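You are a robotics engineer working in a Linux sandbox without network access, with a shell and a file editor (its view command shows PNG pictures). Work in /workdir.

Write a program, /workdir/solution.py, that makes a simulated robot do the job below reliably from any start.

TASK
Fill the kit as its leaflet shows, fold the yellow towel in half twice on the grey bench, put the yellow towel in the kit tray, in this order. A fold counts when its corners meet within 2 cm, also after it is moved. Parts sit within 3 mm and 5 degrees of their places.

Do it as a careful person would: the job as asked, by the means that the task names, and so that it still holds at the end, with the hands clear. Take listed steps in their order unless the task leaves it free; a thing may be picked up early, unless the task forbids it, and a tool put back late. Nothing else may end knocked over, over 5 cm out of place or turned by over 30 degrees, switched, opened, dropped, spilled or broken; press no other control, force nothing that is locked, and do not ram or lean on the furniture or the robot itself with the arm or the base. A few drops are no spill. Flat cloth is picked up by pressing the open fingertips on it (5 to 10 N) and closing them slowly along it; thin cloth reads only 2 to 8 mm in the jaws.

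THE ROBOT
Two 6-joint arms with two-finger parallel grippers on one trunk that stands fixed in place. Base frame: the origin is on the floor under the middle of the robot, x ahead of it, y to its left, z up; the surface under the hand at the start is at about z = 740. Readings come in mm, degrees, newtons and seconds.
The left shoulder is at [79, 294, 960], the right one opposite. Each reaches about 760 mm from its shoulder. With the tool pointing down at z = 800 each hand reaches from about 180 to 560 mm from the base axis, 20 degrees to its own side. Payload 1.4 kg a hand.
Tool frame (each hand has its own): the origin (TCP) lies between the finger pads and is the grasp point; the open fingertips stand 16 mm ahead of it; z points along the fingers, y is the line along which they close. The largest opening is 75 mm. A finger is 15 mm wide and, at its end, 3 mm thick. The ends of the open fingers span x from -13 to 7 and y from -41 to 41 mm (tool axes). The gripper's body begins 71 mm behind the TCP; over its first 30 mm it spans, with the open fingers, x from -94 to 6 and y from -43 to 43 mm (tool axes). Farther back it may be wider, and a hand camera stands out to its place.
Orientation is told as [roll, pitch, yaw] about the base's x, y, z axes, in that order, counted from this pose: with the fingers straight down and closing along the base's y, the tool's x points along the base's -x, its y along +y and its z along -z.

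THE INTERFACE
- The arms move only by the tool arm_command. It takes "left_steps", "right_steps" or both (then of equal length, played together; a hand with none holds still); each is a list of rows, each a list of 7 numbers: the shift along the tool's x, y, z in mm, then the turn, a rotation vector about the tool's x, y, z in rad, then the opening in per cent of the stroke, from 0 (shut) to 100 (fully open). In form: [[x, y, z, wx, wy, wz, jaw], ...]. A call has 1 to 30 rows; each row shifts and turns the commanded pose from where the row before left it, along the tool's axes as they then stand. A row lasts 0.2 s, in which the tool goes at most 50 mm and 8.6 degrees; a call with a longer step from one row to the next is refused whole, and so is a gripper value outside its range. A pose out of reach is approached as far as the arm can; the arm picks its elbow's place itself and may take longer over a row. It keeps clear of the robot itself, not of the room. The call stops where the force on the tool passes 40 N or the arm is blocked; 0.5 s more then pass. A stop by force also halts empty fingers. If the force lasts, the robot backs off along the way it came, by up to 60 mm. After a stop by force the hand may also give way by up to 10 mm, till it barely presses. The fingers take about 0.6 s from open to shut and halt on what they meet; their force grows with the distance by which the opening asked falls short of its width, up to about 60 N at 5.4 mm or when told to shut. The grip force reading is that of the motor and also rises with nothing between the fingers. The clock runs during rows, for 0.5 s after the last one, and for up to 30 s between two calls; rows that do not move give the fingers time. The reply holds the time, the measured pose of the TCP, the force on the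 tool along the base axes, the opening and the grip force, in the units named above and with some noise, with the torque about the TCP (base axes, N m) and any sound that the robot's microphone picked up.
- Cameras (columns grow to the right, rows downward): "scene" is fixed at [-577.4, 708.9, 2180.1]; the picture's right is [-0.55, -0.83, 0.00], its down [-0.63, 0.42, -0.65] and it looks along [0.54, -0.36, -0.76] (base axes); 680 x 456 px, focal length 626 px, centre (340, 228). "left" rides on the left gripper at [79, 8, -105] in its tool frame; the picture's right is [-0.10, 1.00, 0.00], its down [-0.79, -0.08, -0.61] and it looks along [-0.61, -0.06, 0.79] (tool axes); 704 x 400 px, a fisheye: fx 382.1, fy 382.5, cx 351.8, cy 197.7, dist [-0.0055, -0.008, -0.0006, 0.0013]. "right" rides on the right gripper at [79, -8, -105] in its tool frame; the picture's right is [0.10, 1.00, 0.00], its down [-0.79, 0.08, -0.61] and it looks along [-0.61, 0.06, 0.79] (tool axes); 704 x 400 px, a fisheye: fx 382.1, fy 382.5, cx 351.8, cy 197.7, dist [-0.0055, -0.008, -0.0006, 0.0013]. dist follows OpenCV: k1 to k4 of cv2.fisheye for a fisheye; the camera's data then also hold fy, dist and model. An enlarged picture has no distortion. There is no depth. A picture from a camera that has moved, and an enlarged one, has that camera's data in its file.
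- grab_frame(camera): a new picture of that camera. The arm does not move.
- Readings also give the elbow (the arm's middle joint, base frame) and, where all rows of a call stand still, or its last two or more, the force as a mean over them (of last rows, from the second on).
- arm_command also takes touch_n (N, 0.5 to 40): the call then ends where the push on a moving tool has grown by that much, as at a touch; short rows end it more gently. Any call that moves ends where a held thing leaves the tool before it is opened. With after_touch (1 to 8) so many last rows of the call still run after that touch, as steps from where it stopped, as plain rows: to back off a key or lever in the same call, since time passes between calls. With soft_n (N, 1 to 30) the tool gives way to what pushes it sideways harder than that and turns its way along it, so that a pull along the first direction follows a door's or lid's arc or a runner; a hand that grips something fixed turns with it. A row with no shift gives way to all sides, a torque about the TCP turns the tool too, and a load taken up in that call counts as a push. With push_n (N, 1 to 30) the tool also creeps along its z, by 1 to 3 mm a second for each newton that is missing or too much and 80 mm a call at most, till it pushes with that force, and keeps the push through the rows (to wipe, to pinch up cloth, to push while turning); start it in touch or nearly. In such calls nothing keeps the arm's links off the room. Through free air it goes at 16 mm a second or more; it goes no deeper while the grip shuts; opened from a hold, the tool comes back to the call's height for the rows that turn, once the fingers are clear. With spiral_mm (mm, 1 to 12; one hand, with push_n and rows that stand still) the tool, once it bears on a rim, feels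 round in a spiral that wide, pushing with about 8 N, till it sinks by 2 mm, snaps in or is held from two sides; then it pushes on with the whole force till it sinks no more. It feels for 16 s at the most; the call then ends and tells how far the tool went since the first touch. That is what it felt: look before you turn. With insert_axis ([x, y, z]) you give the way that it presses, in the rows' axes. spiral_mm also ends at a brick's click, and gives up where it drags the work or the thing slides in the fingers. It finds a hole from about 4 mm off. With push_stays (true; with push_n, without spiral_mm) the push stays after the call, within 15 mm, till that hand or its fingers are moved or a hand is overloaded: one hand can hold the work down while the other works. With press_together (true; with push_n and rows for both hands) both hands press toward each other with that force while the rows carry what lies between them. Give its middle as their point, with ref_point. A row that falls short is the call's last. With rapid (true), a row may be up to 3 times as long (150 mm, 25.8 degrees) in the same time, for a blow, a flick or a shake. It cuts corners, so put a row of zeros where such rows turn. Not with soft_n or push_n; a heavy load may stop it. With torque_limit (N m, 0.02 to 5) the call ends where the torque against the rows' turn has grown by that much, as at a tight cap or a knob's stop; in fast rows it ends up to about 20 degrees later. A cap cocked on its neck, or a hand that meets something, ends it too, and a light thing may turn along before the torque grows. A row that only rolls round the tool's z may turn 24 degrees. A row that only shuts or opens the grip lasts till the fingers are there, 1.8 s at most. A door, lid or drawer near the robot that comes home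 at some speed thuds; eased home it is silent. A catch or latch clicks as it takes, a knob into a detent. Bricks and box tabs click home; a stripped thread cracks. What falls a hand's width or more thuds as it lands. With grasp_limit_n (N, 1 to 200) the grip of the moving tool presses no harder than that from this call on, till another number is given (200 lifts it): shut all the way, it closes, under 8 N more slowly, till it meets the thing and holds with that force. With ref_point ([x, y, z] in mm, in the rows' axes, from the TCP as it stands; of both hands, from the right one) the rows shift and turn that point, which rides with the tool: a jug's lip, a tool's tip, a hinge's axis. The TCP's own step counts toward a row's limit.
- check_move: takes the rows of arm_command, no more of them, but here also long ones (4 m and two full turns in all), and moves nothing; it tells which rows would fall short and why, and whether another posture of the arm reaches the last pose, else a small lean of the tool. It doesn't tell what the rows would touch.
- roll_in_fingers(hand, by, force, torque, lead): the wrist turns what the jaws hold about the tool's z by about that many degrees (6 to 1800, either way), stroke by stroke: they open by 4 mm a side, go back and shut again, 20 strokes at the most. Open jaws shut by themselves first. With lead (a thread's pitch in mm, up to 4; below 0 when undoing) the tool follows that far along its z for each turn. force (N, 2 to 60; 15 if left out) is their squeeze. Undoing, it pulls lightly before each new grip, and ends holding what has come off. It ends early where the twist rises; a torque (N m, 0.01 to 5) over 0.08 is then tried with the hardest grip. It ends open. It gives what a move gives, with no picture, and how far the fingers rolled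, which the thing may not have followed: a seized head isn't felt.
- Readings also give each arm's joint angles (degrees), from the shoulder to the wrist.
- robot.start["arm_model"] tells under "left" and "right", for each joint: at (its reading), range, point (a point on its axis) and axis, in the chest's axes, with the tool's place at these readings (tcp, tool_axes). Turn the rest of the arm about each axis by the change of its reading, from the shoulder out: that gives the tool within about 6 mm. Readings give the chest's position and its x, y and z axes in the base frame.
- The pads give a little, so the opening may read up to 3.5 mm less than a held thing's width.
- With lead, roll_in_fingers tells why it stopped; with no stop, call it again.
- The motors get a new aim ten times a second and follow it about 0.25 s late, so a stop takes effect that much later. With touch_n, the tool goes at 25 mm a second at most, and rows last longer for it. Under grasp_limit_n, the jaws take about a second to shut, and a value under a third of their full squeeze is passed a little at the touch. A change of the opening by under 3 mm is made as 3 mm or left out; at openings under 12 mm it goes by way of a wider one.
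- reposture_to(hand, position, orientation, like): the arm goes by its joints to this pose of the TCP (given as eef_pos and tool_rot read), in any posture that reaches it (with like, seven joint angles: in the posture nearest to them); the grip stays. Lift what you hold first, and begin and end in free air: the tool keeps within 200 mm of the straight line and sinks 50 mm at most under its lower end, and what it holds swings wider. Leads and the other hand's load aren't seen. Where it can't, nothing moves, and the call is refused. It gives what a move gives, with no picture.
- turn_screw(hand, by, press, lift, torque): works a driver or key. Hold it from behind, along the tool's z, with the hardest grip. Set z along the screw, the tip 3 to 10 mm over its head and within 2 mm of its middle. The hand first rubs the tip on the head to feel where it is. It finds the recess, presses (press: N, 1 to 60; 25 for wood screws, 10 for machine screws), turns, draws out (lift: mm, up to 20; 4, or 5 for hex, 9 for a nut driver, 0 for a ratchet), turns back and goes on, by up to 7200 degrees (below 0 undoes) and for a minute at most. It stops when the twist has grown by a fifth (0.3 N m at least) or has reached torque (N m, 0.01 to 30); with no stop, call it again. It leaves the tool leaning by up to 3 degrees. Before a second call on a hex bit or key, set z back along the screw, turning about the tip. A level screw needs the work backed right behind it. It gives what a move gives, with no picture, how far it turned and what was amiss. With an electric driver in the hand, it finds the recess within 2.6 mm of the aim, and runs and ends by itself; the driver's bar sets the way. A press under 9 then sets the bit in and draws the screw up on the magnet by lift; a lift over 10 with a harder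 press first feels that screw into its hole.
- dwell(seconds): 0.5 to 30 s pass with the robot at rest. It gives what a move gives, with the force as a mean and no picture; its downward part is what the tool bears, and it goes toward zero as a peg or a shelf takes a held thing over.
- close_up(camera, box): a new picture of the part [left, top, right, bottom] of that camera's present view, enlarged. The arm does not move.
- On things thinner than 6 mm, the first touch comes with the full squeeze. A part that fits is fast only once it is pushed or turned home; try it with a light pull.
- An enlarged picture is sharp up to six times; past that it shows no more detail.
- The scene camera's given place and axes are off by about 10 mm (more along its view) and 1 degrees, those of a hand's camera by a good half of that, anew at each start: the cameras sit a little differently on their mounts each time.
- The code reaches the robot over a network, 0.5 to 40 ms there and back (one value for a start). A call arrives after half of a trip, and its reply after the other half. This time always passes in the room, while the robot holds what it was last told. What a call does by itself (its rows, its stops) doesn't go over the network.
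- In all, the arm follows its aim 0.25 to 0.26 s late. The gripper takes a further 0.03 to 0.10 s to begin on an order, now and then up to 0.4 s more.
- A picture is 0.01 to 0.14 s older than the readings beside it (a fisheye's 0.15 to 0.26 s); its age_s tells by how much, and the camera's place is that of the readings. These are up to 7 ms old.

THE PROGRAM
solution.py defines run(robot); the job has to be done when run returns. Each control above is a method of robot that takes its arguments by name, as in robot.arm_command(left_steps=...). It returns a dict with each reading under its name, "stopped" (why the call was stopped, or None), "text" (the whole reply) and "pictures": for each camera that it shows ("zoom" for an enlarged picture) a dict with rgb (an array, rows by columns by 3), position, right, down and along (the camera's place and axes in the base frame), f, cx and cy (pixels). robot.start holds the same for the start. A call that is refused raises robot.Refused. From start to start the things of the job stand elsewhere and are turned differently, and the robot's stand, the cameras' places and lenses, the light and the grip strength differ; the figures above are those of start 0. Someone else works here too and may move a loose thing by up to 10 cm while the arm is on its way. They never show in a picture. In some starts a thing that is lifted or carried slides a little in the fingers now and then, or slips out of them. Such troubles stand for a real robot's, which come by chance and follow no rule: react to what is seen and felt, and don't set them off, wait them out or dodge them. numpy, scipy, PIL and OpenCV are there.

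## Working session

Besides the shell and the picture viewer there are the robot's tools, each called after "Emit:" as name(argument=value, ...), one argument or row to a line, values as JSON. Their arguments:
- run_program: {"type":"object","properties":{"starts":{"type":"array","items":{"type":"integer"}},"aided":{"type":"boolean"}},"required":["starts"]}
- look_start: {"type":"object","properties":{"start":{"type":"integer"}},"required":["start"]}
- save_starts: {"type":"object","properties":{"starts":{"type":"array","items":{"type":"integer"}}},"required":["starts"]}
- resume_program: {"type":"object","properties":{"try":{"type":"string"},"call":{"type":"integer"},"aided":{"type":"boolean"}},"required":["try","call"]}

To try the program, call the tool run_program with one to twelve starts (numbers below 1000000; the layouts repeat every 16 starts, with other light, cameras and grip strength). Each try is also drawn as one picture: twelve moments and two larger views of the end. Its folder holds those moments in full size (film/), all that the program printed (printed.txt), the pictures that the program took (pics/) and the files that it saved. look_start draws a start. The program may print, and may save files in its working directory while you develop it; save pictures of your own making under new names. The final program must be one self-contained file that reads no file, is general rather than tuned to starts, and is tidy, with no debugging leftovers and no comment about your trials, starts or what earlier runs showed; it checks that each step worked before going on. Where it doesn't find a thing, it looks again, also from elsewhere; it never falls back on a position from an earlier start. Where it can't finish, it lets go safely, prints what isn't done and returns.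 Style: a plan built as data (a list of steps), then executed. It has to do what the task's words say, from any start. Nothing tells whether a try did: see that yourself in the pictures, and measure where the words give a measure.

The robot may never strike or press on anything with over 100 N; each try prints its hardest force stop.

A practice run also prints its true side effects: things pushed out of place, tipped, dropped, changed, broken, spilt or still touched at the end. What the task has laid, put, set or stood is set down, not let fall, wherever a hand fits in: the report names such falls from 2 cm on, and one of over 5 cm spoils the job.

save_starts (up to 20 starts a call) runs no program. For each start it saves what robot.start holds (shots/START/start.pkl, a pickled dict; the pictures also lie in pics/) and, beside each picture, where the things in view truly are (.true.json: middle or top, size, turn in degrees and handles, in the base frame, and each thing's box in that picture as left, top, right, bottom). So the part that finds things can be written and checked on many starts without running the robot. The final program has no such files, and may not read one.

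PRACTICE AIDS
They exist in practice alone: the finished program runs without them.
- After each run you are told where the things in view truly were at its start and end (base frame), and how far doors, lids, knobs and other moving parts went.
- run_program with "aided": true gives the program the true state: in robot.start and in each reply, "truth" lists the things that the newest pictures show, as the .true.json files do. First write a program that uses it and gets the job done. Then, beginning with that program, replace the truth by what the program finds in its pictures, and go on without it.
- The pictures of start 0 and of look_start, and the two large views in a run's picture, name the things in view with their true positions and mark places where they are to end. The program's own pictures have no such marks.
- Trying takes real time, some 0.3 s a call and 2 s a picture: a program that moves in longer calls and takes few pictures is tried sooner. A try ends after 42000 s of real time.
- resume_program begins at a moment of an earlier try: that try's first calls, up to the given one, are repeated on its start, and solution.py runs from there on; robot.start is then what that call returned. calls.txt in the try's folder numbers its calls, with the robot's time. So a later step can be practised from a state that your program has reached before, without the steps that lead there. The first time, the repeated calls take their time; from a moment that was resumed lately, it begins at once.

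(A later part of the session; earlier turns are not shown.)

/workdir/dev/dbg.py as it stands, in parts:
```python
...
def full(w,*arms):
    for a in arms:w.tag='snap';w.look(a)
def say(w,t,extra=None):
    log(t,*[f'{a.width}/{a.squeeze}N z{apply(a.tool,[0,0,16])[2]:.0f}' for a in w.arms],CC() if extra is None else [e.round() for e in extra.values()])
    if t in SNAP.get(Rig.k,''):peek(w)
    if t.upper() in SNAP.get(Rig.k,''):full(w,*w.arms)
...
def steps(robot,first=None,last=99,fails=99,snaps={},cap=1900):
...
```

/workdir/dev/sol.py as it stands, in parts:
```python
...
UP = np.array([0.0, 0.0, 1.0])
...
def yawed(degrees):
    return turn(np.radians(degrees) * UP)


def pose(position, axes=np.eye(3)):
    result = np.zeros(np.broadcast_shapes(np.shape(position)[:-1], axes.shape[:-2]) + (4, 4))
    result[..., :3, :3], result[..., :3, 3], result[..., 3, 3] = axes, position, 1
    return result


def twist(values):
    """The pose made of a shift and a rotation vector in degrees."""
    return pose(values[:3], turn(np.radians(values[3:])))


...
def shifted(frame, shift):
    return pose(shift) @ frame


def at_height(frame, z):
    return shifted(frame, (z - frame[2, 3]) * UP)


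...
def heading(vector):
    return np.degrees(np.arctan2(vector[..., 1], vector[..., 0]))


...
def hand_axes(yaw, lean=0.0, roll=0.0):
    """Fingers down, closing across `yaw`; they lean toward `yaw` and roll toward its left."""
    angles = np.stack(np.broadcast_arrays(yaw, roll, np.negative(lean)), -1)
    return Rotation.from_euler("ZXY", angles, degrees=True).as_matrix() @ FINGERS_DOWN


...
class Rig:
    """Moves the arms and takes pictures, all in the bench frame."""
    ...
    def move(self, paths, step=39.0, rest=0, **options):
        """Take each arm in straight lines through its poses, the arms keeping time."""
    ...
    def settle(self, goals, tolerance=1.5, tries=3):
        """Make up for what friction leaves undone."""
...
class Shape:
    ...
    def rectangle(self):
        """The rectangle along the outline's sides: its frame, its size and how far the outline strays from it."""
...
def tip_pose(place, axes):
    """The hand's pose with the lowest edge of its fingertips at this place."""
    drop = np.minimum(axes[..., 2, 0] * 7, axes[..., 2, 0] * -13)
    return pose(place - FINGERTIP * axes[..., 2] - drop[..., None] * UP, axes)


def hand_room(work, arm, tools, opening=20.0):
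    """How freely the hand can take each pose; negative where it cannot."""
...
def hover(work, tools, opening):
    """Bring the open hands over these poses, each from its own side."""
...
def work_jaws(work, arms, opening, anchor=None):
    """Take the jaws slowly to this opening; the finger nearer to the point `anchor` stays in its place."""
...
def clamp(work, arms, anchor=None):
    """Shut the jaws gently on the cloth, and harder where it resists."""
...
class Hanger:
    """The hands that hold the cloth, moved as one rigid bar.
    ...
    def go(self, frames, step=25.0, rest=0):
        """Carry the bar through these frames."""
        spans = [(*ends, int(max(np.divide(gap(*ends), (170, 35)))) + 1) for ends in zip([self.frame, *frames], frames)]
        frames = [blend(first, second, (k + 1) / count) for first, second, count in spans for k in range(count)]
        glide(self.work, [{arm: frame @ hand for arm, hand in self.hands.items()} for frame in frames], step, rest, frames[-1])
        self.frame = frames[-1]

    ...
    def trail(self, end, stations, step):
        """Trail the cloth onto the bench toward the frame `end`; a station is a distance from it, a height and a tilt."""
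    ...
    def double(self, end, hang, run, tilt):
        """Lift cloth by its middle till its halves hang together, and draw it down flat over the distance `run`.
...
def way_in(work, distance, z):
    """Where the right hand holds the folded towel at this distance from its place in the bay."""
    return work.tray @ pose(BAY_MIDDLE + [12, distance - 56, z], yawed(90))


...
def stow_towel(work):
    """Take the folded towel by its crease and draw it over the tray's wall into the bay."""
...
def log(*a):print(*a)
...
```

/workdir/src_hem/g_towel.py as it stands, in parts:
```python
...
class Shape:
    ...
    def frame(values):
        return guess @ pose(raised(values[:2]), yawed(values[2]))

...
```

View /workdir/dev/v.png

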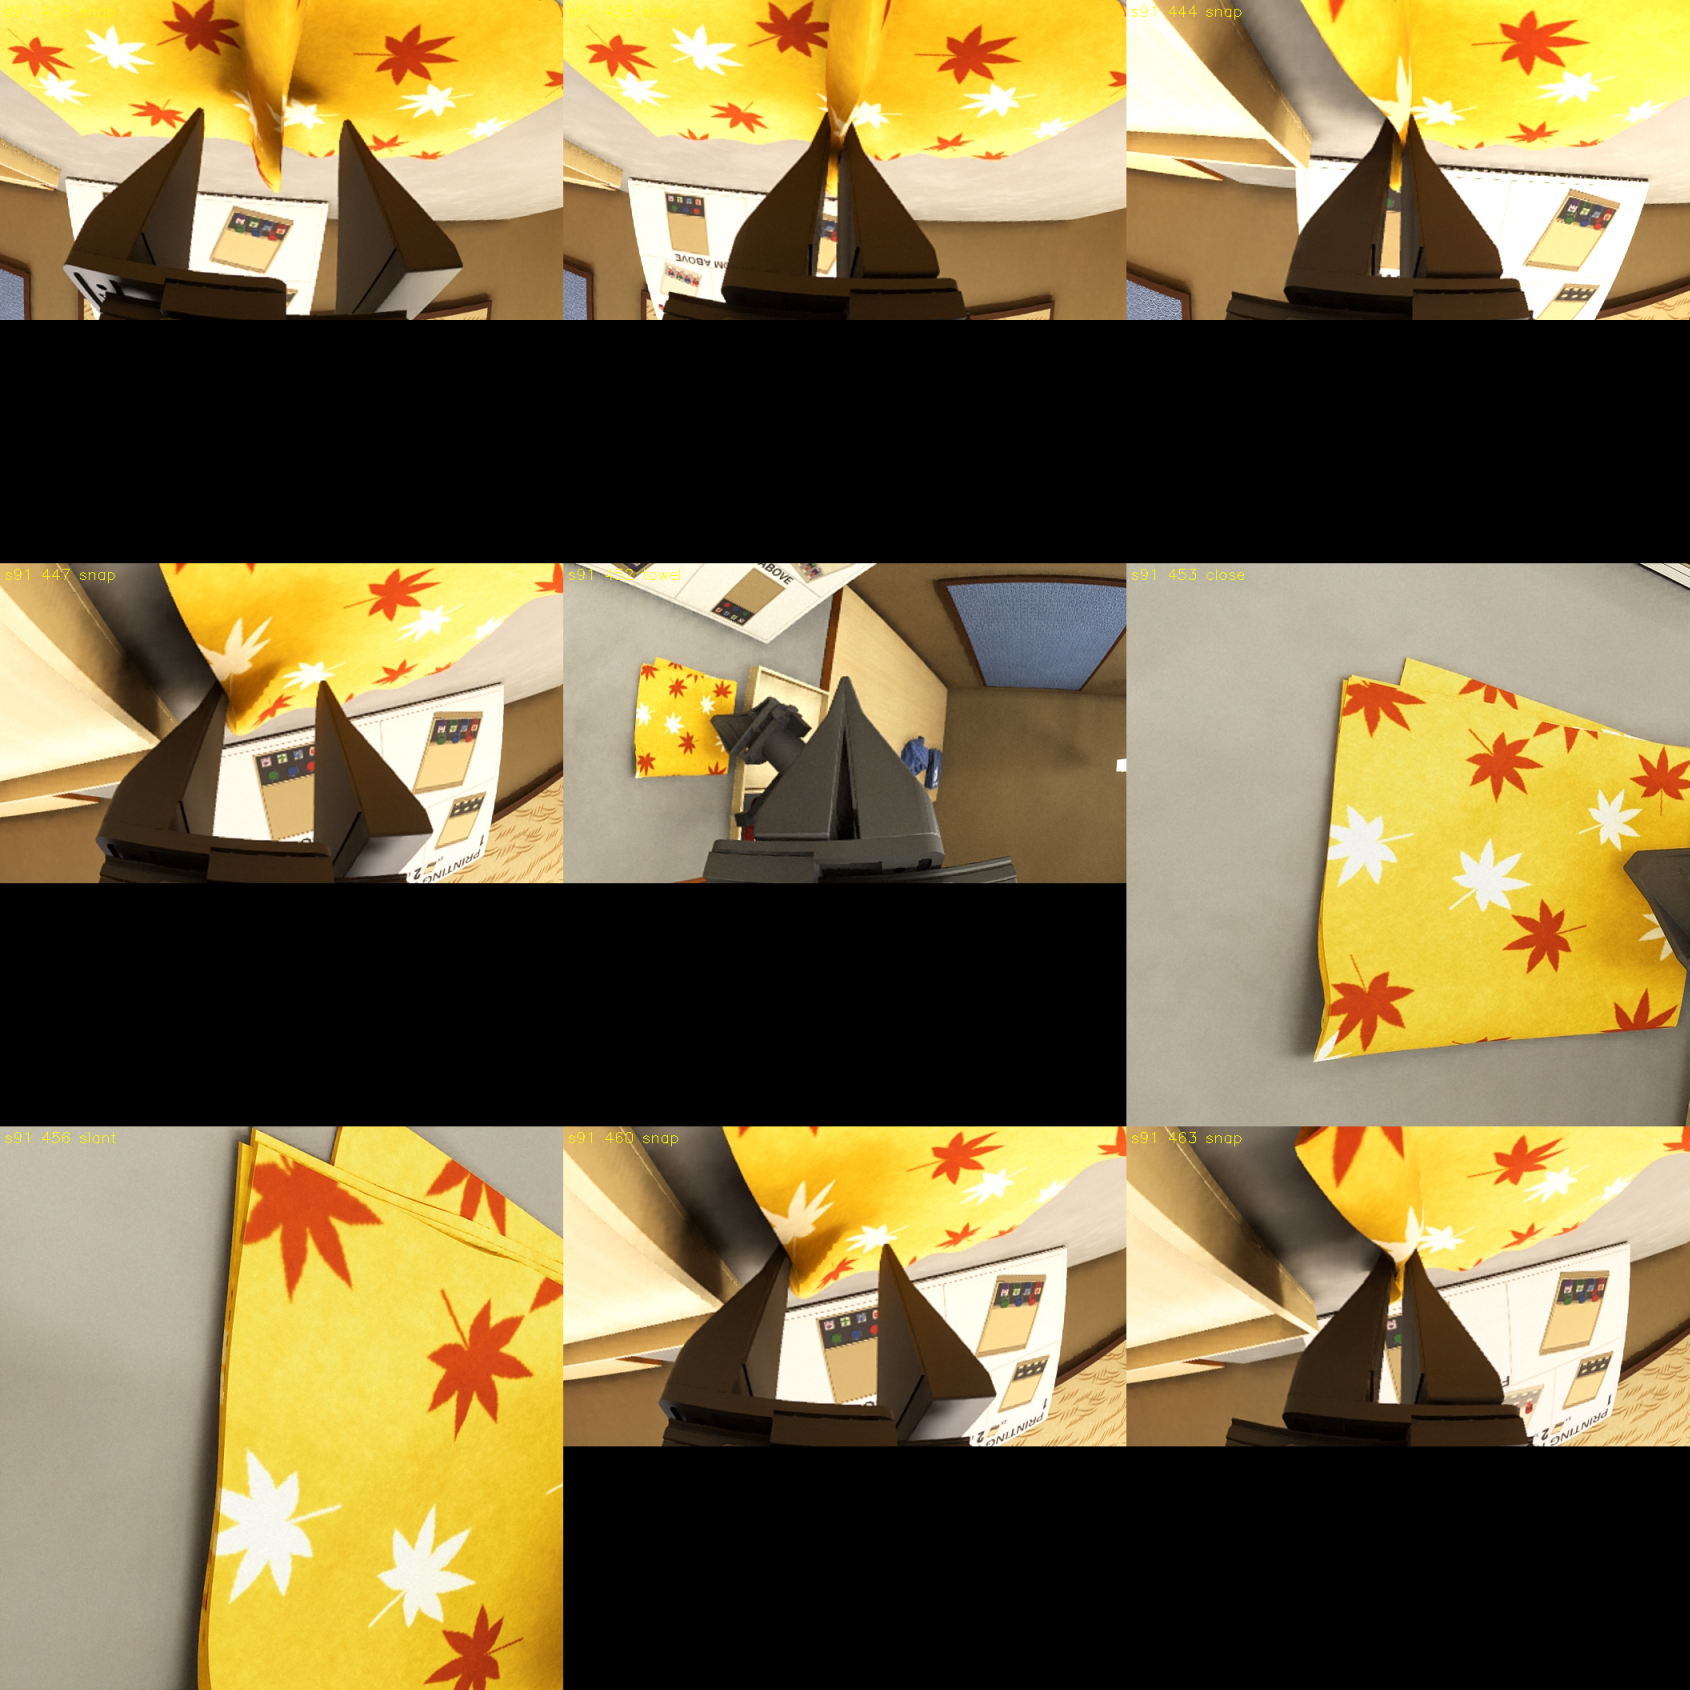

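```bash
cd /workdir && cat mk.sh; sed -n 55,69p dev/dbg.py; sed -n 87,103p dev/dbg.py
cat > dev/x1.py <<'EOF'
def fold_x(work):
    arm, (frame, size, _), (width, depth) = work.right, work.towel.rectangle(), work.towel_size
    end, leans = way_in(work, 228, 3), np.arange(0, 41, 4)
    start = end @ pose([205, 0, 140], yawed(-90))
    grips = tip_pose([16, 3, 11], hand_axes(0, leans))
    room = np.min([hand_room(work, arm, place @ grips) for place in (frame, start)], 0)
    grip = frame @ grips[np.argmax(np.minimum(room, 3) - 0.01 * leans)]
    hover(work, {arm: grip}, 62)
    work.move({arm: [grip]}, 9, 1)
    work.settle({arm: grip})
    clamp(work, [arm])
    h = Hanger(work, [arm], heading(frame[:3, 1]));hang=size[1]/2+3
    T=lambda x,z,t:end@twist([x,0,z,0,-t,0])
    h.double(end,hang,205,35);full(work,arm)
    h.go([T(0,9,18)],4,1);say(work,'B18')
    h.go([T(0,0,0)],4,1);say(work,'B0')
    h.double(T(90,0,0),hang,170,0)
    h.go([T(45,9,0)],10,1);say(work,'C45')
    h.go([T(0,9,0)],10,1);say(work,'C0');full(work,arm)
    h.go([T(-10,9,35)],10,1);say(work,'Ctilt')
    h.double(T(90,0,0),hang,170,25)
    h.go([T(45,25,25)],10,1);say(work,'D45')
    h.go([T(10,25,25),T(0,6,25)],10,1);say(work,'D0');full(work,arm)
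    h.go([T(10,60,25)],10,1);say(work,'Dup')
    h.go([T(0,30,25),T(-10,6,25)],10,1);say(work,'Ddown')
@guarded
def run(robot):
    w=steps(robot,last=16);Rig.k=16;fold_x(w)
EOF
./mk.sh dev/x1.py
```

```text
#!/bin/bash
cd /workdir; cat src/[a-y]_*.py dev/dbg.py "$@" > solution.py; python3 -m py_compile solution.py; cat src/[a-y]_*.py > dev/sol.py; cat >> dev/sol.py <<'F'

import pickle
np.set_printoptions(precision=1,suppress=True,linewidth=200)
VIEWS=[{}]
def log(*a):print(*a)
def views(run):
    L=pickle.load(open(f'/workdir/runs/{run}/views.pkl','rb'))
    for l in L:
        v=View.__new__(View);v.__dict__.update(l['view']);
        if v.rgb.ndim<3:v.rgb=cv2.imdecode(v.rgb,-1);v.clear=cv2.imdecode(v.clear,-1)
        v.clear=v.clear.astype(np.float32);l['view']=v
    return L
def TT(truth):
    t=truth['kit tray'];return inverse(pose([*t['centre'][:2],740],yawed(t['yaw']+90)))
def _mk(c,d):o=c.__new__(c);o.__dict__.update(d);return o
def _work(d):
    w=_mk(Workplace,d);w.left,w.right=w.arms=[_mk(Arm,{**a,'lens':_mk(View,a['lens'])}) for a in d['arms']];w.orders=[_mk(Part,o) for o in d['orders']]
    w.parts={w.orders[i]:_mk(Part,p) for i,p in d['parts'].items()};w.filled={w.orders[i] for i in d['filled']};w.towel=d['towel'] and _mk(Shape,d['towel']);return w
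def cp(run,n):return _work(pickle.load(open(f'/workdir/runs/{run}/cp{n}.pkl','rb'))['w'])
def say(*a):pass
F
echo "def rel(*a):return ''" >> dev/sol.py
grep '^def told' dev/dbg.py >> dev/sol.py
echo "def CC():return ''" >> dev/sol.py
    c=C()
    if not len(c):return ''
    if np.ptp(c[:,:2],axis=0).max()<60:
        return f'{c[0].tolist()} {(c[1:]-c[0]).tolist()} SPREAD {length(c[:,None]-c).max():.0f}'.replace(', ',',')
    return str(c.tolist()).replace(', ',',')
SNAP={}
def snap(w,a,r=50):
    w.tag='end';w.look(a,apply(a.tool,np.array(list(itertools.product((-r*.8,r*.8),(-r,r),(16,))))+[15,0,0]))
def peek(w,p=None,r=200):
    S=View(pickle.load(open(SCENE,'rb'))['pictures']['scene'])
    p=np.mean([apply(a.tool,[0,0,16]) for a in w.arms if not w.is_parked(a)],0) if p is None else p
    c=S.project(apply(inverse(w.right.stand),p));h=r*626/1800
    pic=w.call('close_up',camera='scene',box=[int(c[0]-1.4*h),int(c[1]-h),int(c[0]+1.4*h),int(c[1]+h)])['pictures']['zoom']
    v=View(pic);d=dict(v.__dict__);d['clear']=v.clear>0;VIEWS.append(dict(view=d,n=Rig.n,hand='scene',truth=dict(Rig.truth),T0=Rig.T0,tag='snap'))
SCENE='/workdir/shots/0/start.pkl'
def _plain(w):
    d=dict(w.__dict__);d.pop('last',0);d.pop('left');d.pop('right');d['arms']=[{**a.__dict__,'lens':{**a.lens.__dict__,'rgb':None,'clear':np.uint8(a.lens.clear)}} for a in w.arms]
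    d['orders']=[o.__dict__ for o in w.orders];d['parts']={w.orders.index(o):p.__dict__ for o,p in w.parts.items()};d['filled']=[w.orders.index(o) for o in w.filled];d['towel']=w.towel and w.towel.__dict__;return d
def _mk(c,d):o=c.__new__(c);o.__dict__.update(d);return o
def _work(d):
    w=_mk(Workplace,d);w.left,w.right=w.arms=[_mk(Arm,{**a,'lens':_mk(View,a['lens'])}) for a in d['arms']];w.orders=[_mk(Part,o) for o in d['orders']]
    w.parts={w.orders[i]:_mk(Part,p) for i,p in d['parts'].items()};w.filled={w.orders[i] for i in d['filled']};w.towel=d['towel'] and _mk(Shape,d['towel']);return w
def restore(robot):
    import glob
    r=robot.start
    if r['clock']==0:
        Rig.truth.update({t['name']:t for t in r.get('truth') or [] if 'centre' in t})
        if Rig.truth:Rig.T0=TT()
        w=startup(robot)
        return w,0
    L=[pickle.load(open(f,'rb')) for f in glob.glob('/workdir/dev/cp/*.pkl') if abs(float(f.split('/')[-1].split('_')[0])-r['clock'])<.35]
    S=min(L,key=lambda S:length(np.subtract(S['pos'],r['left_eef_pos']+r['right_eef_pos'])));w=_work(S['w']);w.robot=robot;[a.note(r) for a in w.arms];Rig.n=S['n'];Rig.truth.update(S['truth']);Rig.T0=S['T0'];return w,S['k']
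```

Emit:
resume_program(
  try="171_start91",
  call=429,
  aided=true,
)

```text
start 91: the program ran to its end; ended at 1009 s after 31 calls; force stops 0; side effects: kit towel is still touched; picture: runs/172_start91/film.png
truly, at the start (base frame, mm): red plum stamp middle [572.0, -308.0, 760.0], turned -174.0 degrees; blue wave stamp middle [640.0, -223.0, 760.0], turned 39.0 degrees; green pine stamp middle [423.0, -368.0, 760.0], turned 5.0 degrees; purple iris stamp middle [440.0, -276.0, 760.0], turned 77.0 degrees; red ink jar middle [359.0, -236.0, 760.0], turned 89.0 degrees; blue ink jar middle [669.0, -369.0, 760.0], turned 170.0 degrees; green ink jar middle [510.0, -262.0, 760.0], turned -135.0 degrees; yellow towel middle [484.0, 264.0, 761.0], its own corners [[507.0, 295.0, 741.0], [512.0, 177.0, 745.0], [497.0, 196.0, 800.0], [373.0, 349.0, 741.0]], 26% lying open; grey bench top [635.0, 130.0, 740.0], turned 90.0 degrees; kit tray top [549.0, -55.0, 745.0], turned 90.0 degrees; kit tray middle [495.0, -55.0, 753.0], turned -90.0 degrees
truly, at the end (base frame, mm): red plum stamp middle [365.0, -318.0, 765.0], turned -90.0 degrees; blue wave stamp middle [365.0, -370.0, 765.0], turned -91.0 degrees; green pine stamp middle [366.0, -421.0, 765.0], turned -90.0 degrees; purple iris stamp middle [364.0, -473.0, 765.0], turned -90.0 degrees; red ink jar middle [416.0, -333.0, 765.0], turned -131.0 degrees; blue ink jar middle [415.0, -395.0, 765.0], turned -177.0 degrees; green ink jar middle [416.0, -460.0, 765.0], turned -92.0 degrees; yellow towel middle [554.0, -174.0, 747.0], its own corners [[639.0, -117.0, 741.0], [623.0, -92.0, 741.0], [628.0, -93.0, 743.0], [629.0, -95.0, 745.0]], 25% lying open; grey bench top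 [635.0, 130.0, 740.0], turned 90.0 degrees; kit tray top [555.0, -397.0, 745.0], turned 90.0 degrees; kit tray middle [501.0, -396.0, 753.0], turned -90.0 degrees; kit leaflet middle [816.0, -100.0, 873.0], turned -90.0 degrees
```

```bash
cd /workdir; cut -c1-200 runs/172*/out.txt
```

```text
436: pinch 'r', 4.6
437: lifted ['r', 0, 36, 0] [[555., 230., 203.], [-1., 1., 176.]] [[-5,-71,35],[4,-58,24],[10,-55,23],[22,-61,31]]
439: bar [[586., 378., 203.], [-1., 2., 159.]] [[-4,-69,19],[5,-56,7],[13,-52,6],[29,-56,15]]
439: hung 0.0/39.5N z203 4.6/11.1N z159 [141,32,19] [[-13,9,-12],[-17,17,-13],[-13,33,-4]] SPREAD 36
440: laid 0.0/39.2N z203 4.6/11.4N z18 [141,-39,1] [[-15,18,0],[-12,17,1],[-12,14,4]] SPREAD 23
442: B18 0.0/38.9N z203 4.6/11.1N z20 [141,-41,1] [[-16,17,0],[-14,16,1],[-13,14,4]] SPREAD 23
443: B0 0.0/39.2N z203 4.6/12.1N z18 [140,-40,1] [[-16,17,0],[-14,17,1],[-13,14,4]] SPREAD 23
444: lifted ['r', 0, 35, 0] [[791., 378., 203.], [-1., 3., 175.]] [[11,-68,34],[21,-54,24],[34,-48,24],[46,-54,35]]
446: bar [[531., 378., 203.], [-2., 3., 162.]] [[1,-71,23],[6,-58,12],[11,-59,13],[21,-65,23]]
446: hung 0.0/38.6N z203 4.3/10.5N z162 [143,92,23] [[-13,5,-11],[-12,10,-10],[-6,20,0]] SPREAD 21
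447: laid 0.0/39.5N z203 4.6/11.5N z20 [[134,1,1],[121,65,1],[126,65,3],[126,66,4]]
448: C45 0.0/39.2N z203 4.3/10.8N z21 [137,4,1] [[-17,19,0],[-12,18,1],[-12,18,4]] SPREAD 25
449: C0 0.0/39.2N z203 4.3/10.7N z21 [137,-40,1] [[-17,18,0],[-12,18,1],[-11,17,4]] SPREAD 25
451: Ctilt 0.0/38.9N z203 4.3/10.7N z17 [140,-50,1] [[-16,18,0],[-11,17,2],[-11,15,4]] SPREAD 24
452: lifted ['r', -1, 35, 34] [[801., 378., 203.], [-1., 2., 176.]] [[-5,-75,41],[10,-60,27],[18,-61,28],[31,-65,39]]
454: bar [[531., 378., 203.], [-1., 3., 161.]] [[-21,-75,26],[-5,-60,11],[6,-62,11],[16,-67,21]]
454: hung 0.0/38.8N z203 4.3/10.5N z161 [147,70,26] [[-15,16,-15],[-13,27,-15],[-8,37,-5]] SPREAD 38
455: laid 0.0/39.4N z203 4.3/10.6N z19 [145,37,1] [[-17,30,0],[-13,28,2],[-12,26,4]] SPREAD 34
456: D45 0.0/39.2N z203 4.3/9.9N z29 [142,-9,1] [[-15,26,0],[-11,24,2],[-10,22,4]] SPREAD 30
457: D0 0.0/39.4N z203 4.3/10.3N z17 [143,-48,1] [[-17,25,0],[-12,24,2],[-11,22,4]] SPREAD 30
459: Dup 0.0/39.4N z203 4.3/9.9N z65 [144,-63,1] [[-15,25,0],[-11,23,2],[-10,21,4]] SPREAD 29
460: Ddown 0.0/39.4N z203 4.3/10.8N z17 [144,-62,1] [[-16,25,0],[-11,24,2],[-10,22,4]] SPREAD 30
460: real time 1034
```

```bash
cd /workdir && python3 - <<'EOF'
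s=open('dev/x1.py').read()
a=s.index("    h.double(end,hang,205,35)");b=s.index("@guarded")
s=s[:a]+'''    h.double(T(110,0,0),hang,205,0)
    h.go([T(110,0,0)],4,1)
    work_jaws(work,[arm],12);arm.jaw=40
    h.go([T(108,9,18)],5,1);say(work,'open')
    work.move({arm: [shifted(arm.aim, -4 * UP)]})
    clamp(work, [arm]);say(work,'regrip')
    h = Hanger(work, [arm], heading(way_in(work, 0, 0)[:3, 0]))
    for x,z in((122,47),(87,83),(40,55),(0,20),(0,3)):
        h.go([T(x,z,0)],12,1);say(work,f'at{x}_{z}')
    full(work,arm)
    work_jaws(work,[arm],40,h.frame[:3,3]-100*UP);say(work,'open2');full(work,arm)
    clamp(work, [arm]);say(work,'regrip')
    h = Hanger(work, [arm], heading(way_in(work, 0, 0)[:3, 0]))
    for st in ((240, 50), (205, 86), (135, 86), (65, 58), (-8, 24)):
        h.go([way_in(work,*st)],12,1);say(work,f'st{st[0]}')
    work_jaws(work, h.hands, 20, h.frame[:3, 3] - 100 * UP);say(work,'open3')
    h.go([h.frame @ pose([-x, 0, z]) for x, z in ((40, 20), (65, 58))], 8)
    say(work, 'out')
'''+s[b:]
open('dev/x1.py','w').write(s)
EOF
./mk.sh dev/x1.py
```

```text
(no output)
```

Emit:
resume_program(
  try="171_start91",
  call=429,
  aided=true,
)

```text
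start 91: the program ran to its end; ended at 1008 s after 34 calls; force stops 0; side effects: none; picture: runs/173_start91/film.png
truly, at the start (base frame, mm): red plum stamp middle [572.0, -308.0, 760.0], turned -174.0 degrees; blue wave stamp middle [640.0, -223.0, 760.0], turned 39.0 degrees; green pine stamp middle [423.0, -368.0, 760.0], turned 5.0 degrees; purple iris stamp middle [440.0, -276.0, 760.0], turned 77.0 degrees; red ink jar middle [359.0, -236.0, 760.0], turned 89.0 degrees; blue ink jar middle [669.0, -369.0, 760.0], turned 170.0 degrees; green ink jar middle [510.0, -262.0, 760.0], turned -135.0 degrees; yellow towel middle [484.0, 264.0, 761.0], its own corners [[507.0, 295.0, 741.0], [512.0, 177.0, 745.0], [497.0, 196.0, 800.0], [373.0, 349.0, 741.0]], 26% lying open; grey bench top [635.0, 130.0, 740.0], turned 90.0 degrees; kit tray top [549.0, -55.0, 745.0], turned 90.0 degrees; kit tray middle [495.0, -55.0, 753.0], turned -90.0 degrees
truly, at the end (base frame, mm): red plum stamp middle [365.0, -318.0, 765.0], turned -90.0 degrees; blue wave stamp middle [365.0, -370.0, 765.0], turned -91.0 degrees; green pine stamp middle [366.0, -421.0, 765.0], turned -90.0 degrees; purple iris stamp middle [364.0, -473.0, 765.0], turned -90.0 degrees; red ink jar middle [416.0, -333.0, 765.0], turned -131.0 degrees; blue ink jar middle [415.0, -395.0, 765.0], turned -177.0 degrees; green ink jar middle [416.0, -460.0, 765.0], turned -92.0 degrees; yellow towel middle [561.0, -386.0, 749.0], its own corners [[636.0, -312.0, 746.0], [630.0, -300.0, 747.0], [630.0, -299.0, 749.0], [632.0, -305.0, 752.0]], 27% lying open; grey bench top [635.0, 130.0, 740.0], turned 90.0 degrees; kit tray top [555.0, -397.0, 745.0], turned 90.0 degrees;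 kit tray middle [501.0, -396.0, 753.0], turned -90.0 degrees
```

```bash
cd /workdir; cut -c1-200 runs/173*/out.txt
```

```text
438: pinch 'r', 4.6
439: lifted ['r', 0, 36, 0] [[559., 228., 204.], [-2., 1., 175.]] [[-9,-66,36],[1,-55,26],[6,-53,24],[16,-61,32]]
441: bar [[477., 377., 204.], [-2., 3., 154.]] [[-7,-63,15],[2,-53,5],[9,-51,4],[20,-59,14]]
441: hung 0.0/39.3N z204 4.6/10.6N z154 [135,139,15] [[-10,9,-10],[-12,16,-11],[-4,27,-1]] SPREAD 27
442: laid 0.0/39.1N z204 4.6/10.5N z20 [131,64,1] [[-2,17,1],[-4,21,0],[-2,21,3]] SPREAD 21
445: open 0.0/39.1N z204 40.3/0.0N z13 [134,61,1] [[-4,20,0],[-5,24,0],[-4,23,3]] SPREAD 25
447: pinch 'r', 4.6
447: regrip 0.0/38.9N z204 4.6/11.5N z12 [134,61,1] [[-5,21,0],[-6,23,0],[-4,21,3]] SPREAD 24
448: at122_47 0.0/39.2N z204 4.6/10.6N z52 [134,61,1] [[-5,21,0],[-7,23,0],[-4,21,3]] SPREAD 24
449: at87_83 0.0/39.2N z204 4.6/10.7N z84 [136,-1,1] [[-7,25,0],[-8,27,1],[-6,25,3]] SPREAD 28
450: at40_55 0.0/39.2N z204 4.6/11.5N z60 [137,-28,1] [[-6,24,0],[-8,26,1],[-6,23,3]] SPREAD 27
451: at0_20 0.0/38.7N z204 4.6/11.2N z26 [137,-46,1] [[-7,20,0],[-8,22,1],[-6,19,3]] SPREAD 23
452: at0_3 0.0/38.8N z204 5.0/12.0N z12 [137,-46,1] [[-7,21,0],[-8,23,1],[-6,20,3]] SPREAD 24
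454: open2 0.0/39.0N z204 39.6/0.1N z11 [138,-44,1] [[-8,20,0],[-10,22,1],[-7,19,3]] SPREAD 24
456: pinch 'r', 5.0
456: regrip 0.0/39.5N z204 5.0/7.7N z9 [138,-45,1] [[-8,19,0],[-10,21,1],[-7,16,4]] SPREAD 23
457: st240 0.0/39.1N z204 5.0/7.8N z53 [138,-45,1] [[-8,20,0],[-10,21,1],[-7,17,4]] SPREAD 23
458: st205 0.0/38.8N z204 5.0/7.7N z88 [139,-92,1] [[-8,20,0],[-10,21,1],[-7,17,4]] SPREAD 23
459: st135 0.0/39.2N z204 5.0/8.2N z88 [139,-155,1] [[-8,21,0],[-10,22,1],[-7,17,4]] SPREAD 24
460: st65 0.0/39.2N z204 5.0/8.1N z61 [141,-205,3] [[-6,12,-2],[-7,13,-1],[-4,12,9]] SPREAD 16
461: st-8 0.0/38.9N z204 5.0/7.7N z28 [141,-256,6] [[-5,12,1],[-6,12,3],[-4,6,6]] SPREAD 14
462: open3 0.0/39.2N z204 19.8/0.1N z28 [141,-257,6] [[-6,12,1],[-6,13,3],[-4,7,6]] SPREAD 15
463: out 0.0/39.0N z204 19.8/0.1N z88 [141,-257,6] [[-6,12,1],[-6,13,3],[-4,7,6]] SPREAD 15
463: real time 146
```

```bash
cd /workdir && python3 - <<'EOF'
s=open('dev/x1.py').read()
s=s.replace('tip_pose([16, 3, 11]','tip_pose([36, 3, 11]')
a=s.index("    h.double(T(110,0,0)");b=s.index("@guarded")
s=s[:a]+'''    h.double(T(0,0,0),hang,205,0)
    h.go([T(0,0,0)],4,1);say(work,'down');full(work,arm)
    for name,stations in (('steep',[(205,hang+12,0),(195,hang-25,0),(170,hang-50,0),(20,18,0),(0,9,0)]),
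                          ('long',[(290,hang+12,0),(270,hang-12,0),(200,hang-22,0),(130,hang-45,0),(20,18,0),(0,9,0)]),
                          ('tilt',[(205,hang+12,45),(185,hang-3,45),(130,hang-27,45),(20,18,30),(0,9,0)]),
                          ('back',[(205,hang+12,-30),(185,hang-3,-30),(130,hang-27,-30),(20,18,0),(0,9,0)])):
        h.go([T(100,hang+30,0),T(stations[0][0],hang+30,0)],22)
        log(name);h.trail(end,stations,15);full(work,arm)
'''+s[b:]
open('dev/x1.py','w').write(s)
EOF
./mk.sh dev/x1.py
```

```text
(no output)
```

Emit:
resume_program(
  try="171_start91",
  call=429,
  aided=true,
)

```text
start 91: the program ran to its end; ended at 1013 s after 30 calls; force stops 0; side effects: kit towel is still touched; picture: runs/174_start91/film.png
truly, at the start (base frame, mm): red plum stamp middle [572.0, -308.0, 760.0], turned -174.0 degrees; blue wave stamp middle [640.0, -223.0, 760.0], turned 39.0 degrees; green pine stamp middle [423.0, -368.0, 760.0], turned 5.0 degrees; purple iris stamp middle [440.0, -276.0, 760.0], turned 77.0 degrees; red ink jar middle [359.0, -236.0, 760.0], turned 89.0 degrees; blue ink jar middle [669.0, -369.0, 760.0], turned 170.0 degrees; green ink jar middle [510.0, -262.0, 760.0], turned -135.0 degrees; yellow towel middle [484.0, 264.0, 761.0], its own corners [[507.0, 295.0, 741.0], [512.0, 177.0, 745.0], [497.0, 196.0, 800.0], [373.0, 349.0, 741.0]], 26% lying open; grey bench top [635.0, 130.0, 740.0], turned 90.0 degrees; kit tray top [549.0, -55.0, 745.0], turned 90.0 degrees; kit tray middle [495.0, -55.0, 753.0], turned -90.0 degrees
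truly, at the end (base frame, mm): red plum stamp middle [365.0, -318.0, 765.0], turned -90.0 degrees; blue wave stamp middle [365.0, -370.0, 765.0], turned -91.0 degrees; green pine stamp middle [366.0, -421.0, 765.0], turned -90.0 degrees; purple iris stamp middle [364.0, -473.0, 765.0], turned -90.0 degrees; red ink jar middle [416.0, -333.0, 765.0], turned -131.0 degrees; blue ink jar middle [415.0, -395.0, 765.0], turned -177.0 degrees; green ink jar middle [416.0, -460.0, 765.0], turned -92.0 degrees; yellow towel middle [539.0, -161.0, 748.0], its own corners [[631.0, -107.0, 741.0], [610.0, -82.0, 741.0], [615.0, -83.0, 743.0], [611.0, -84.0, 745.0]], 24% lying open; grey bench top [635.0, 130.0, 740.0], turned 90.0 degrees; kit tray top [555.0, -397.0, 745.0], turned 90.0 degrees; kit tray middle [501.0, -396.0, 753.0], turned -90.0 degrees; kit leaflet middle [816.0, -100.0, 873.0], turned -90.0 degrees
```

```bash
cd /workdir; cut -c1-200 runs/174*/out.txt
```

```text
437: pinch 'r', 4.6
438: lifted ['r', 0, 39, -1] [[556., 250., 204.], [-2., 1., 176.]] [[-1,-55,40],[5,-41,26],[8,-44,25],[20,-42,32]]
440: bar [[586., 378., 204.], [-1., 2., 160.]] [[6,-51,23],[13,-38,10],[17,-42,9],[31,-39,17]]
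440: hung 0.0/38.8N z204 4.6/11.0N z160 [123,42,23] [[-13,7,-13],[-9,11,-14],[-12,25,-6]] SPREAD 28
441: laid 0.0/39.3N z204 5.0/11.9N z21 [127,-51,1] [[-27,22,0],[-13,23,2],[-15,22,4]] SPREAD 35
442: down 0.0/39.6N z204 5.0/12.6N z18 [126,-49,1] [[-27,21,0],[-13,22,2],[-15,21,4]] SPREAD 34
444: steep
445: bar [[586., 378., 204.], [1., 1., 158.]] [[-1,-58,24],[3,-42,8],[11,-50,10],[21,-44,14]]
445: hung 0.0/38.8N z204 4.6/11.7N z158 [130,35,24] [[-16,4,-16],[-8,12,-14],[-14,22,-10]] SPREAD 28
446: laid 0.0/39.1N z204 5.0/11.8N z20 [128,-48,1] [[-18,13,2],[-12,18,4],[-14,17,5]] SPREAD 23
448: long
449: bar [[501., 378., 204.], [-0., 1., 157.]] [[8,-61,22],[16,-49,9],[21,-51,10],[28,-49,17]]
449: hung 0.0/39.1N z204 4.6/11.7N z157 [133,129,22] [[-12,8,-13],[-10,13,-12],[-12,20,-5]] SPREAD 24
450: laid 0.0/39.3N z204 4.6/11.8N z20 [135,-53,1] [[-21,26,0],[-18,25,2],[-20,24,4]] SPREAD 33
452: tilt
453: bar [[586., 378., 204.], [-0., 2., 158.]] [[25,-67,30],[33,-53,17],[40,-55,19],[48,-55,33]]
453: hung 0.0/39.9N z204 4.6/11.7N z158 [139,61,30] [[-14,8,-13],[-12,15,-11],[-12,23,3]] SPREAD 26
454: laid 0.0/39.6N z204 4.6/10.3N z21 [132,-49,1] [[-19,21,0],[-8,18,3],[-11,13,5]] SPREAD 28
456: back
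457: bar [[586., 378., 204.], [2., 1., 162.]] [[-6,-64,29],[-5,-51,12],[3,-53,12],[11,-49,18]]
457: hung 0.0/39.3N z204 4.3/10.6N z162 [136,30,29] [[-13,1,-17],[-11,9,-17],[-15,17,-11]] SPREAD 25
458: laid 0.0/39.7N z204 4.3/9.1N z21 [136,-52,1] [[-21,25,0],[-16,24,2],[-20,23,4]] SPREAD 33
459: real time 180
```

```bash
cd /workdir && python3 - <<'EOF'
s=open('dev/x1.py').read()
s=s.replace('tip_pose([36, 3, 11]','tip_pose([2, 3, 11]')
a=s.index("    h.double(T(0,0,0)");b=s.index("@guarded")
s=s[:a]+'''    h.go([at_height(h.frame, z) for z in (60, hang + 35)], 15)
    for name,stations,step in (('steep',[(205,hang+12,0),(195,hang-25,0),(170,hang-50,0),(20,18,0),(0,9,0)],15),
                          ('base',[(205,hang+12,0),(185,hang-3,0),(130,hang-27,0),(20,18,0),(0,9,0)],15),
                          ('steeplow',[(225,hang+12,0),(212,hang-22,0),(185,hang-52,0),(100,22,20),(60,12,40),(0,9,40)],15),
                          ('fast',[(225,hang+12,0),(205,hang-10,0),(150,hang-50,10),(30,18,25),(0,9,25)],48)):
        h.go([T(100,hang+30,0),T(stations[0][0],hang+30,0)][name=='steep':],22)
        log(name);h.trail(end,stations,step)
'''+s[b:]
open('dev/x1.py','w').write(s)
EOF
./mk.sh dev/x1.py
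```

```text
(no output)
```

Emit:
resume_program(
  try="171_start91",
  call=429,
  aided=true,
)

```text
start 91: the program ran to its end; ended at 997 s after 20 calls; force stops 0; side effects: kit towel is still touched; picture: runs/175_start91/film.png
truly, at the start (base frame, mm): red plum stamp middle [572.0, -308.0, 760.0], turned -174.0 degrees; blue wave stamp middle [640.0, -223.0, 760.0], turned 39.0 degrees; green pine stamp middle [423.0, -368.0, 760.0], turned 5.0 degrees; purple iris stamp middle [440.0, -276.0, 760.0], turned 77.0 degrees; red ink jar middle [359.0, -236.0, 760.0], turned 89.0 degrees; blue ink jar middle [669.0, -369.0, 760.0], turned 170.0 degrees; green ink jar middle [510.0, -262.0, 760.0], turned -135.0 degrees; yellow towel middle [484.0, 264.0, 761.0], its own corners [[507.0, 295.0, 741.0], [512.0, 177.0, 745.0], [497.0, 196.0, 800.0], [373.0, 349.0, 741.0]], 26% lying open; grey bench top [635.0, 130.0, 740.0], turned 90.0 degrees; kit tray top [549.0, -55.0, 745.0], turned 90.0 degrees; kit tray middle [495.0, -55.0, 753.0], turned -90.0 degrees
truly, at the end (base frame, mm): red plum stamp middle [365.0, -318.0, 765.0], turned -90.0 degrees; blue wave stamp middle [365.0, -370.0, 765.0], turned -91.0 degrees; green pine stamp middle [366.0, -421.0, 765.0], turned -90.0 degrees; purple iris stamp middle [364.0, -473.0, 765.0], turned -90.0 degrees; red ink jar middle [416.0, -333.0, 765.0], turned -131.0 degrees; blue ink jar middle [415.0, -395.0, 765.0], turned -177.0 degrees; green ink jar middle [416.0, -460.0, 765.0], turned -92.0 degrees; yellow towel middle [564.0, -161.0, 747.0], its own corners [[642.0, -91.0, 741.0], [630.0, -77.0, 741.0], [631.0, -75.0, 742.0], [635.0, -80.0, 744.0]], 25% lying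 open; grey bench top [635.0, 130.0, 740.0], turned 90.0 degrees; kit tray top [555.0, -397.0, 745.0], turned 90.0 degrees; kit tray middle [501.0, -396.0, 753.0], turned -90.0 degrees; kit leaflet middle [816.0, -100.0, 873.0], turned -90.0 degrees
```

```bash
cd /workdir; cut -c1-200 runs/175*/out.txt
```

```text
436: pinch 'r', 4.6
438: steep
439: bar [[587., 378., 204.], [-2., 3., 157.]] [[-12,-73,12],[-2,-62,2],[12,-54,1],[30,-64,10]]
439: hung 0.0/39.2N z204 4.6/11.9N z157 [145,24,12] [[-11,10,-10],[-19,24,-11],[-9,42,-2]] SPREAD 43
440: laid 0.0/39.1N z204 4.6/11.9N z22 [140,-35,1] [[-10,12,0],[-6,15,1],[-3,13,2]] SPREAD 16
441: base
442: bar [[587., 378., 204.], [-0., 2., 157.]] [[-9,-70,9],[-2,-63,1],[14,-56,1],[23,-67,9]]
442: hung 0.0/39.2N z204 4.6/11.9N z157 [142,27,9] [[-7,7,-8],[-14,23,-8],[-3,32,0]] SPREAD 32
443: laid 0.0/39.3N z204 5.0/13.1N z19 [142,-33,1] [[-12,13,0],[-11,16,1],[-10,16,3]] SPREAD 19
444: steeplow
445: bar [[567., 378., 204.], [-0., 2., 159.]] [[-9,-72,13],[-1,-63,5],[6,-57,3],[20,-65,11]]
445: hung 0.0/39.3N z204 4.6/11.7N z159 [144,47,13] [[-9,8,-8],[-15,15,-10],[-7,29,-2]] SPREAD 30
446: laid 0.0/38.9N z204 4.6/11.4N z16 [144,-28,1] [[-11,7,1],[-6,10,2],[1,3,3]] SPREAD 13
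447: fast
448: bar [[567., 378., 204.], [-0., 2., 163.]] [[-2,-74,17],[2,-64,9],[18,-60,7],[29,-64,16]]
448: hung 0.0/39.3N z204 4.3/10.3N z163 [146,54,17] [[-10,4,-8],[-14,20,-10],[-10,31,-1]] SPREAD 33
449: laid 0.0/39.3N z204 4.3/10.3N z19 [147,-36,1] [[-12,14,0],[-11,16,1],[-7,11,3]] SPREAD 19
449: real time 142
```

```bash
cd /workdir && python3 - <<'EOF'
s=open('dev/x1.py').read()
s=s.replace('tip_pose([2, 3, 11]','tip_pose([9, 3, 11]')
a=s.index("    for name,stations");b=s.index("@guarded")
s=s[:a]+'''    for name,stations,step in (('steep',[(225,hang+12,0),(212,hang-22,0),(185,hang-52,0),(100,22,20),(60,12,40),(0,9,40)],15),
                          ('baselow',[(245,hang+12,0),(225,hang-3,0),(175,hang-30,0),(100,22,20),(60,12,40),(0,9,40)],15),
                          ('steeplow0',[(225,hang+12,0),(212,hang-22,0),(185,hang-52,0),(100,22,0),(60,12,0),(0,9,0)],15),
                          ('midlow',[(235,hang+12,0),(215,hang-12,10),(175,hang-45,25),(100,25,50),(60,12,55),(0,9,55)],15),
                          ('steeplow',[(225,hang+12,0),(212,hang-22,0),(185,hang-52,0),(100,22,20),(60,12,40),(0,9,40)],15)):
        h.go([T(100,hang+30,0),T(stations[0][0],hang+30,0)][name=='steep':],22)
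        log(name);h.trail(end,stations,step)
    h.go([T(5,0,0)],4,1);say(work,'back');full(work,arm)
    work_jaws(work,[arm],12);arm.jaw=40
    h.go([T(3,9,18)],5,1);say(work,'open');full(work,arm)
    stow_towel(work)
'''+s[b:]
open('dev/x1.py','w').write(s)
EOF
./mk.sh dev/x1.py
```

```text
(no output)
```

Emit:
resume_program(
  try="171_start91",
  call=429,
  aided=true,
)

```text
start 91: the program ran to its end; ended at 1035 s after 35 calls; force stops 0; side effects: none; picture: runs/176_start91/film.png
truly, at the start (base frame, mm): red plum stamp middle [572.0, -308.0, 760.0], turned -174.0 degrees; blue wave stamp middle [640.0, -223.0, 760.0], turned 39.0 degrees; green pine stamp middle [423.0, -368.0, 760.0], turned 5.0 degrees; purple iris stamp middle [440.0, -276.0, 760.0], turned 77.0 degrees; red ink jar middle [359.0, -236.0, 760.0], turned 89.0 degrees; blue ink jar middle [669.0, -369.0, 760.0], turned 170.0 degrees; green ink jar middle [510.0, -262.0, 760.0], turned -135.0 degrees; yellow towel middle [484.0, 264.0, 761.0], its own corners [[507.0, 295.0, 741.0], [512.0, 177.0, 745.0], [497.0, 196.0, 800.0], [373.0, 349.0, 741.0]], 26% lying open; grey bench top [635.0, 130.0, 740.0], turned 90.0 degrees; kit tray top [549.0, -55.0, 745.0], turned 90.0 degrees; kit tray middle [495.0, -55.0, 753.0], turned -90.0 degrees
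truly, at the end (base frame, mm): red plum stamp middle [365.0, -318.0, 765.0], turned -90.0 degrees; blue wave stamp middle [365.0, -370.0, 765.0], turned -91.0 degrees; green pine stamp middle [366.0, -421.0, 765.0], turned -90.0 degrees; purple iris stamp middle [364.0, -473.0, 765.0], turned -90.0 degrees; red ink jar middle [416.0, -333.0, 765.0], turned -131.0 degrees; blue ink jar middle [415.0, -395.0, 765.0], turned -177.0 degrees; green ink jar middle [416.0, -460.0, 765.0], turned -92.0 degrees; yellow towel middle [561.0, -400.0, 749.0], its own corners [[639.0, -323.0, 746.0], [640.0, -323.0, 749.0], [623.0, -311.0, 748.0], [624.0, -317.0, 750.0]], 27% lying open; grey bench top [635.0, 130.0, 740.0], turned 90.0 degrees; kit tray top [555.0, -397.0, 745.0], turned 90.0 degrees; kit tray middle [501.0, -396.0, 753.0], turned -90.0 degrees
```

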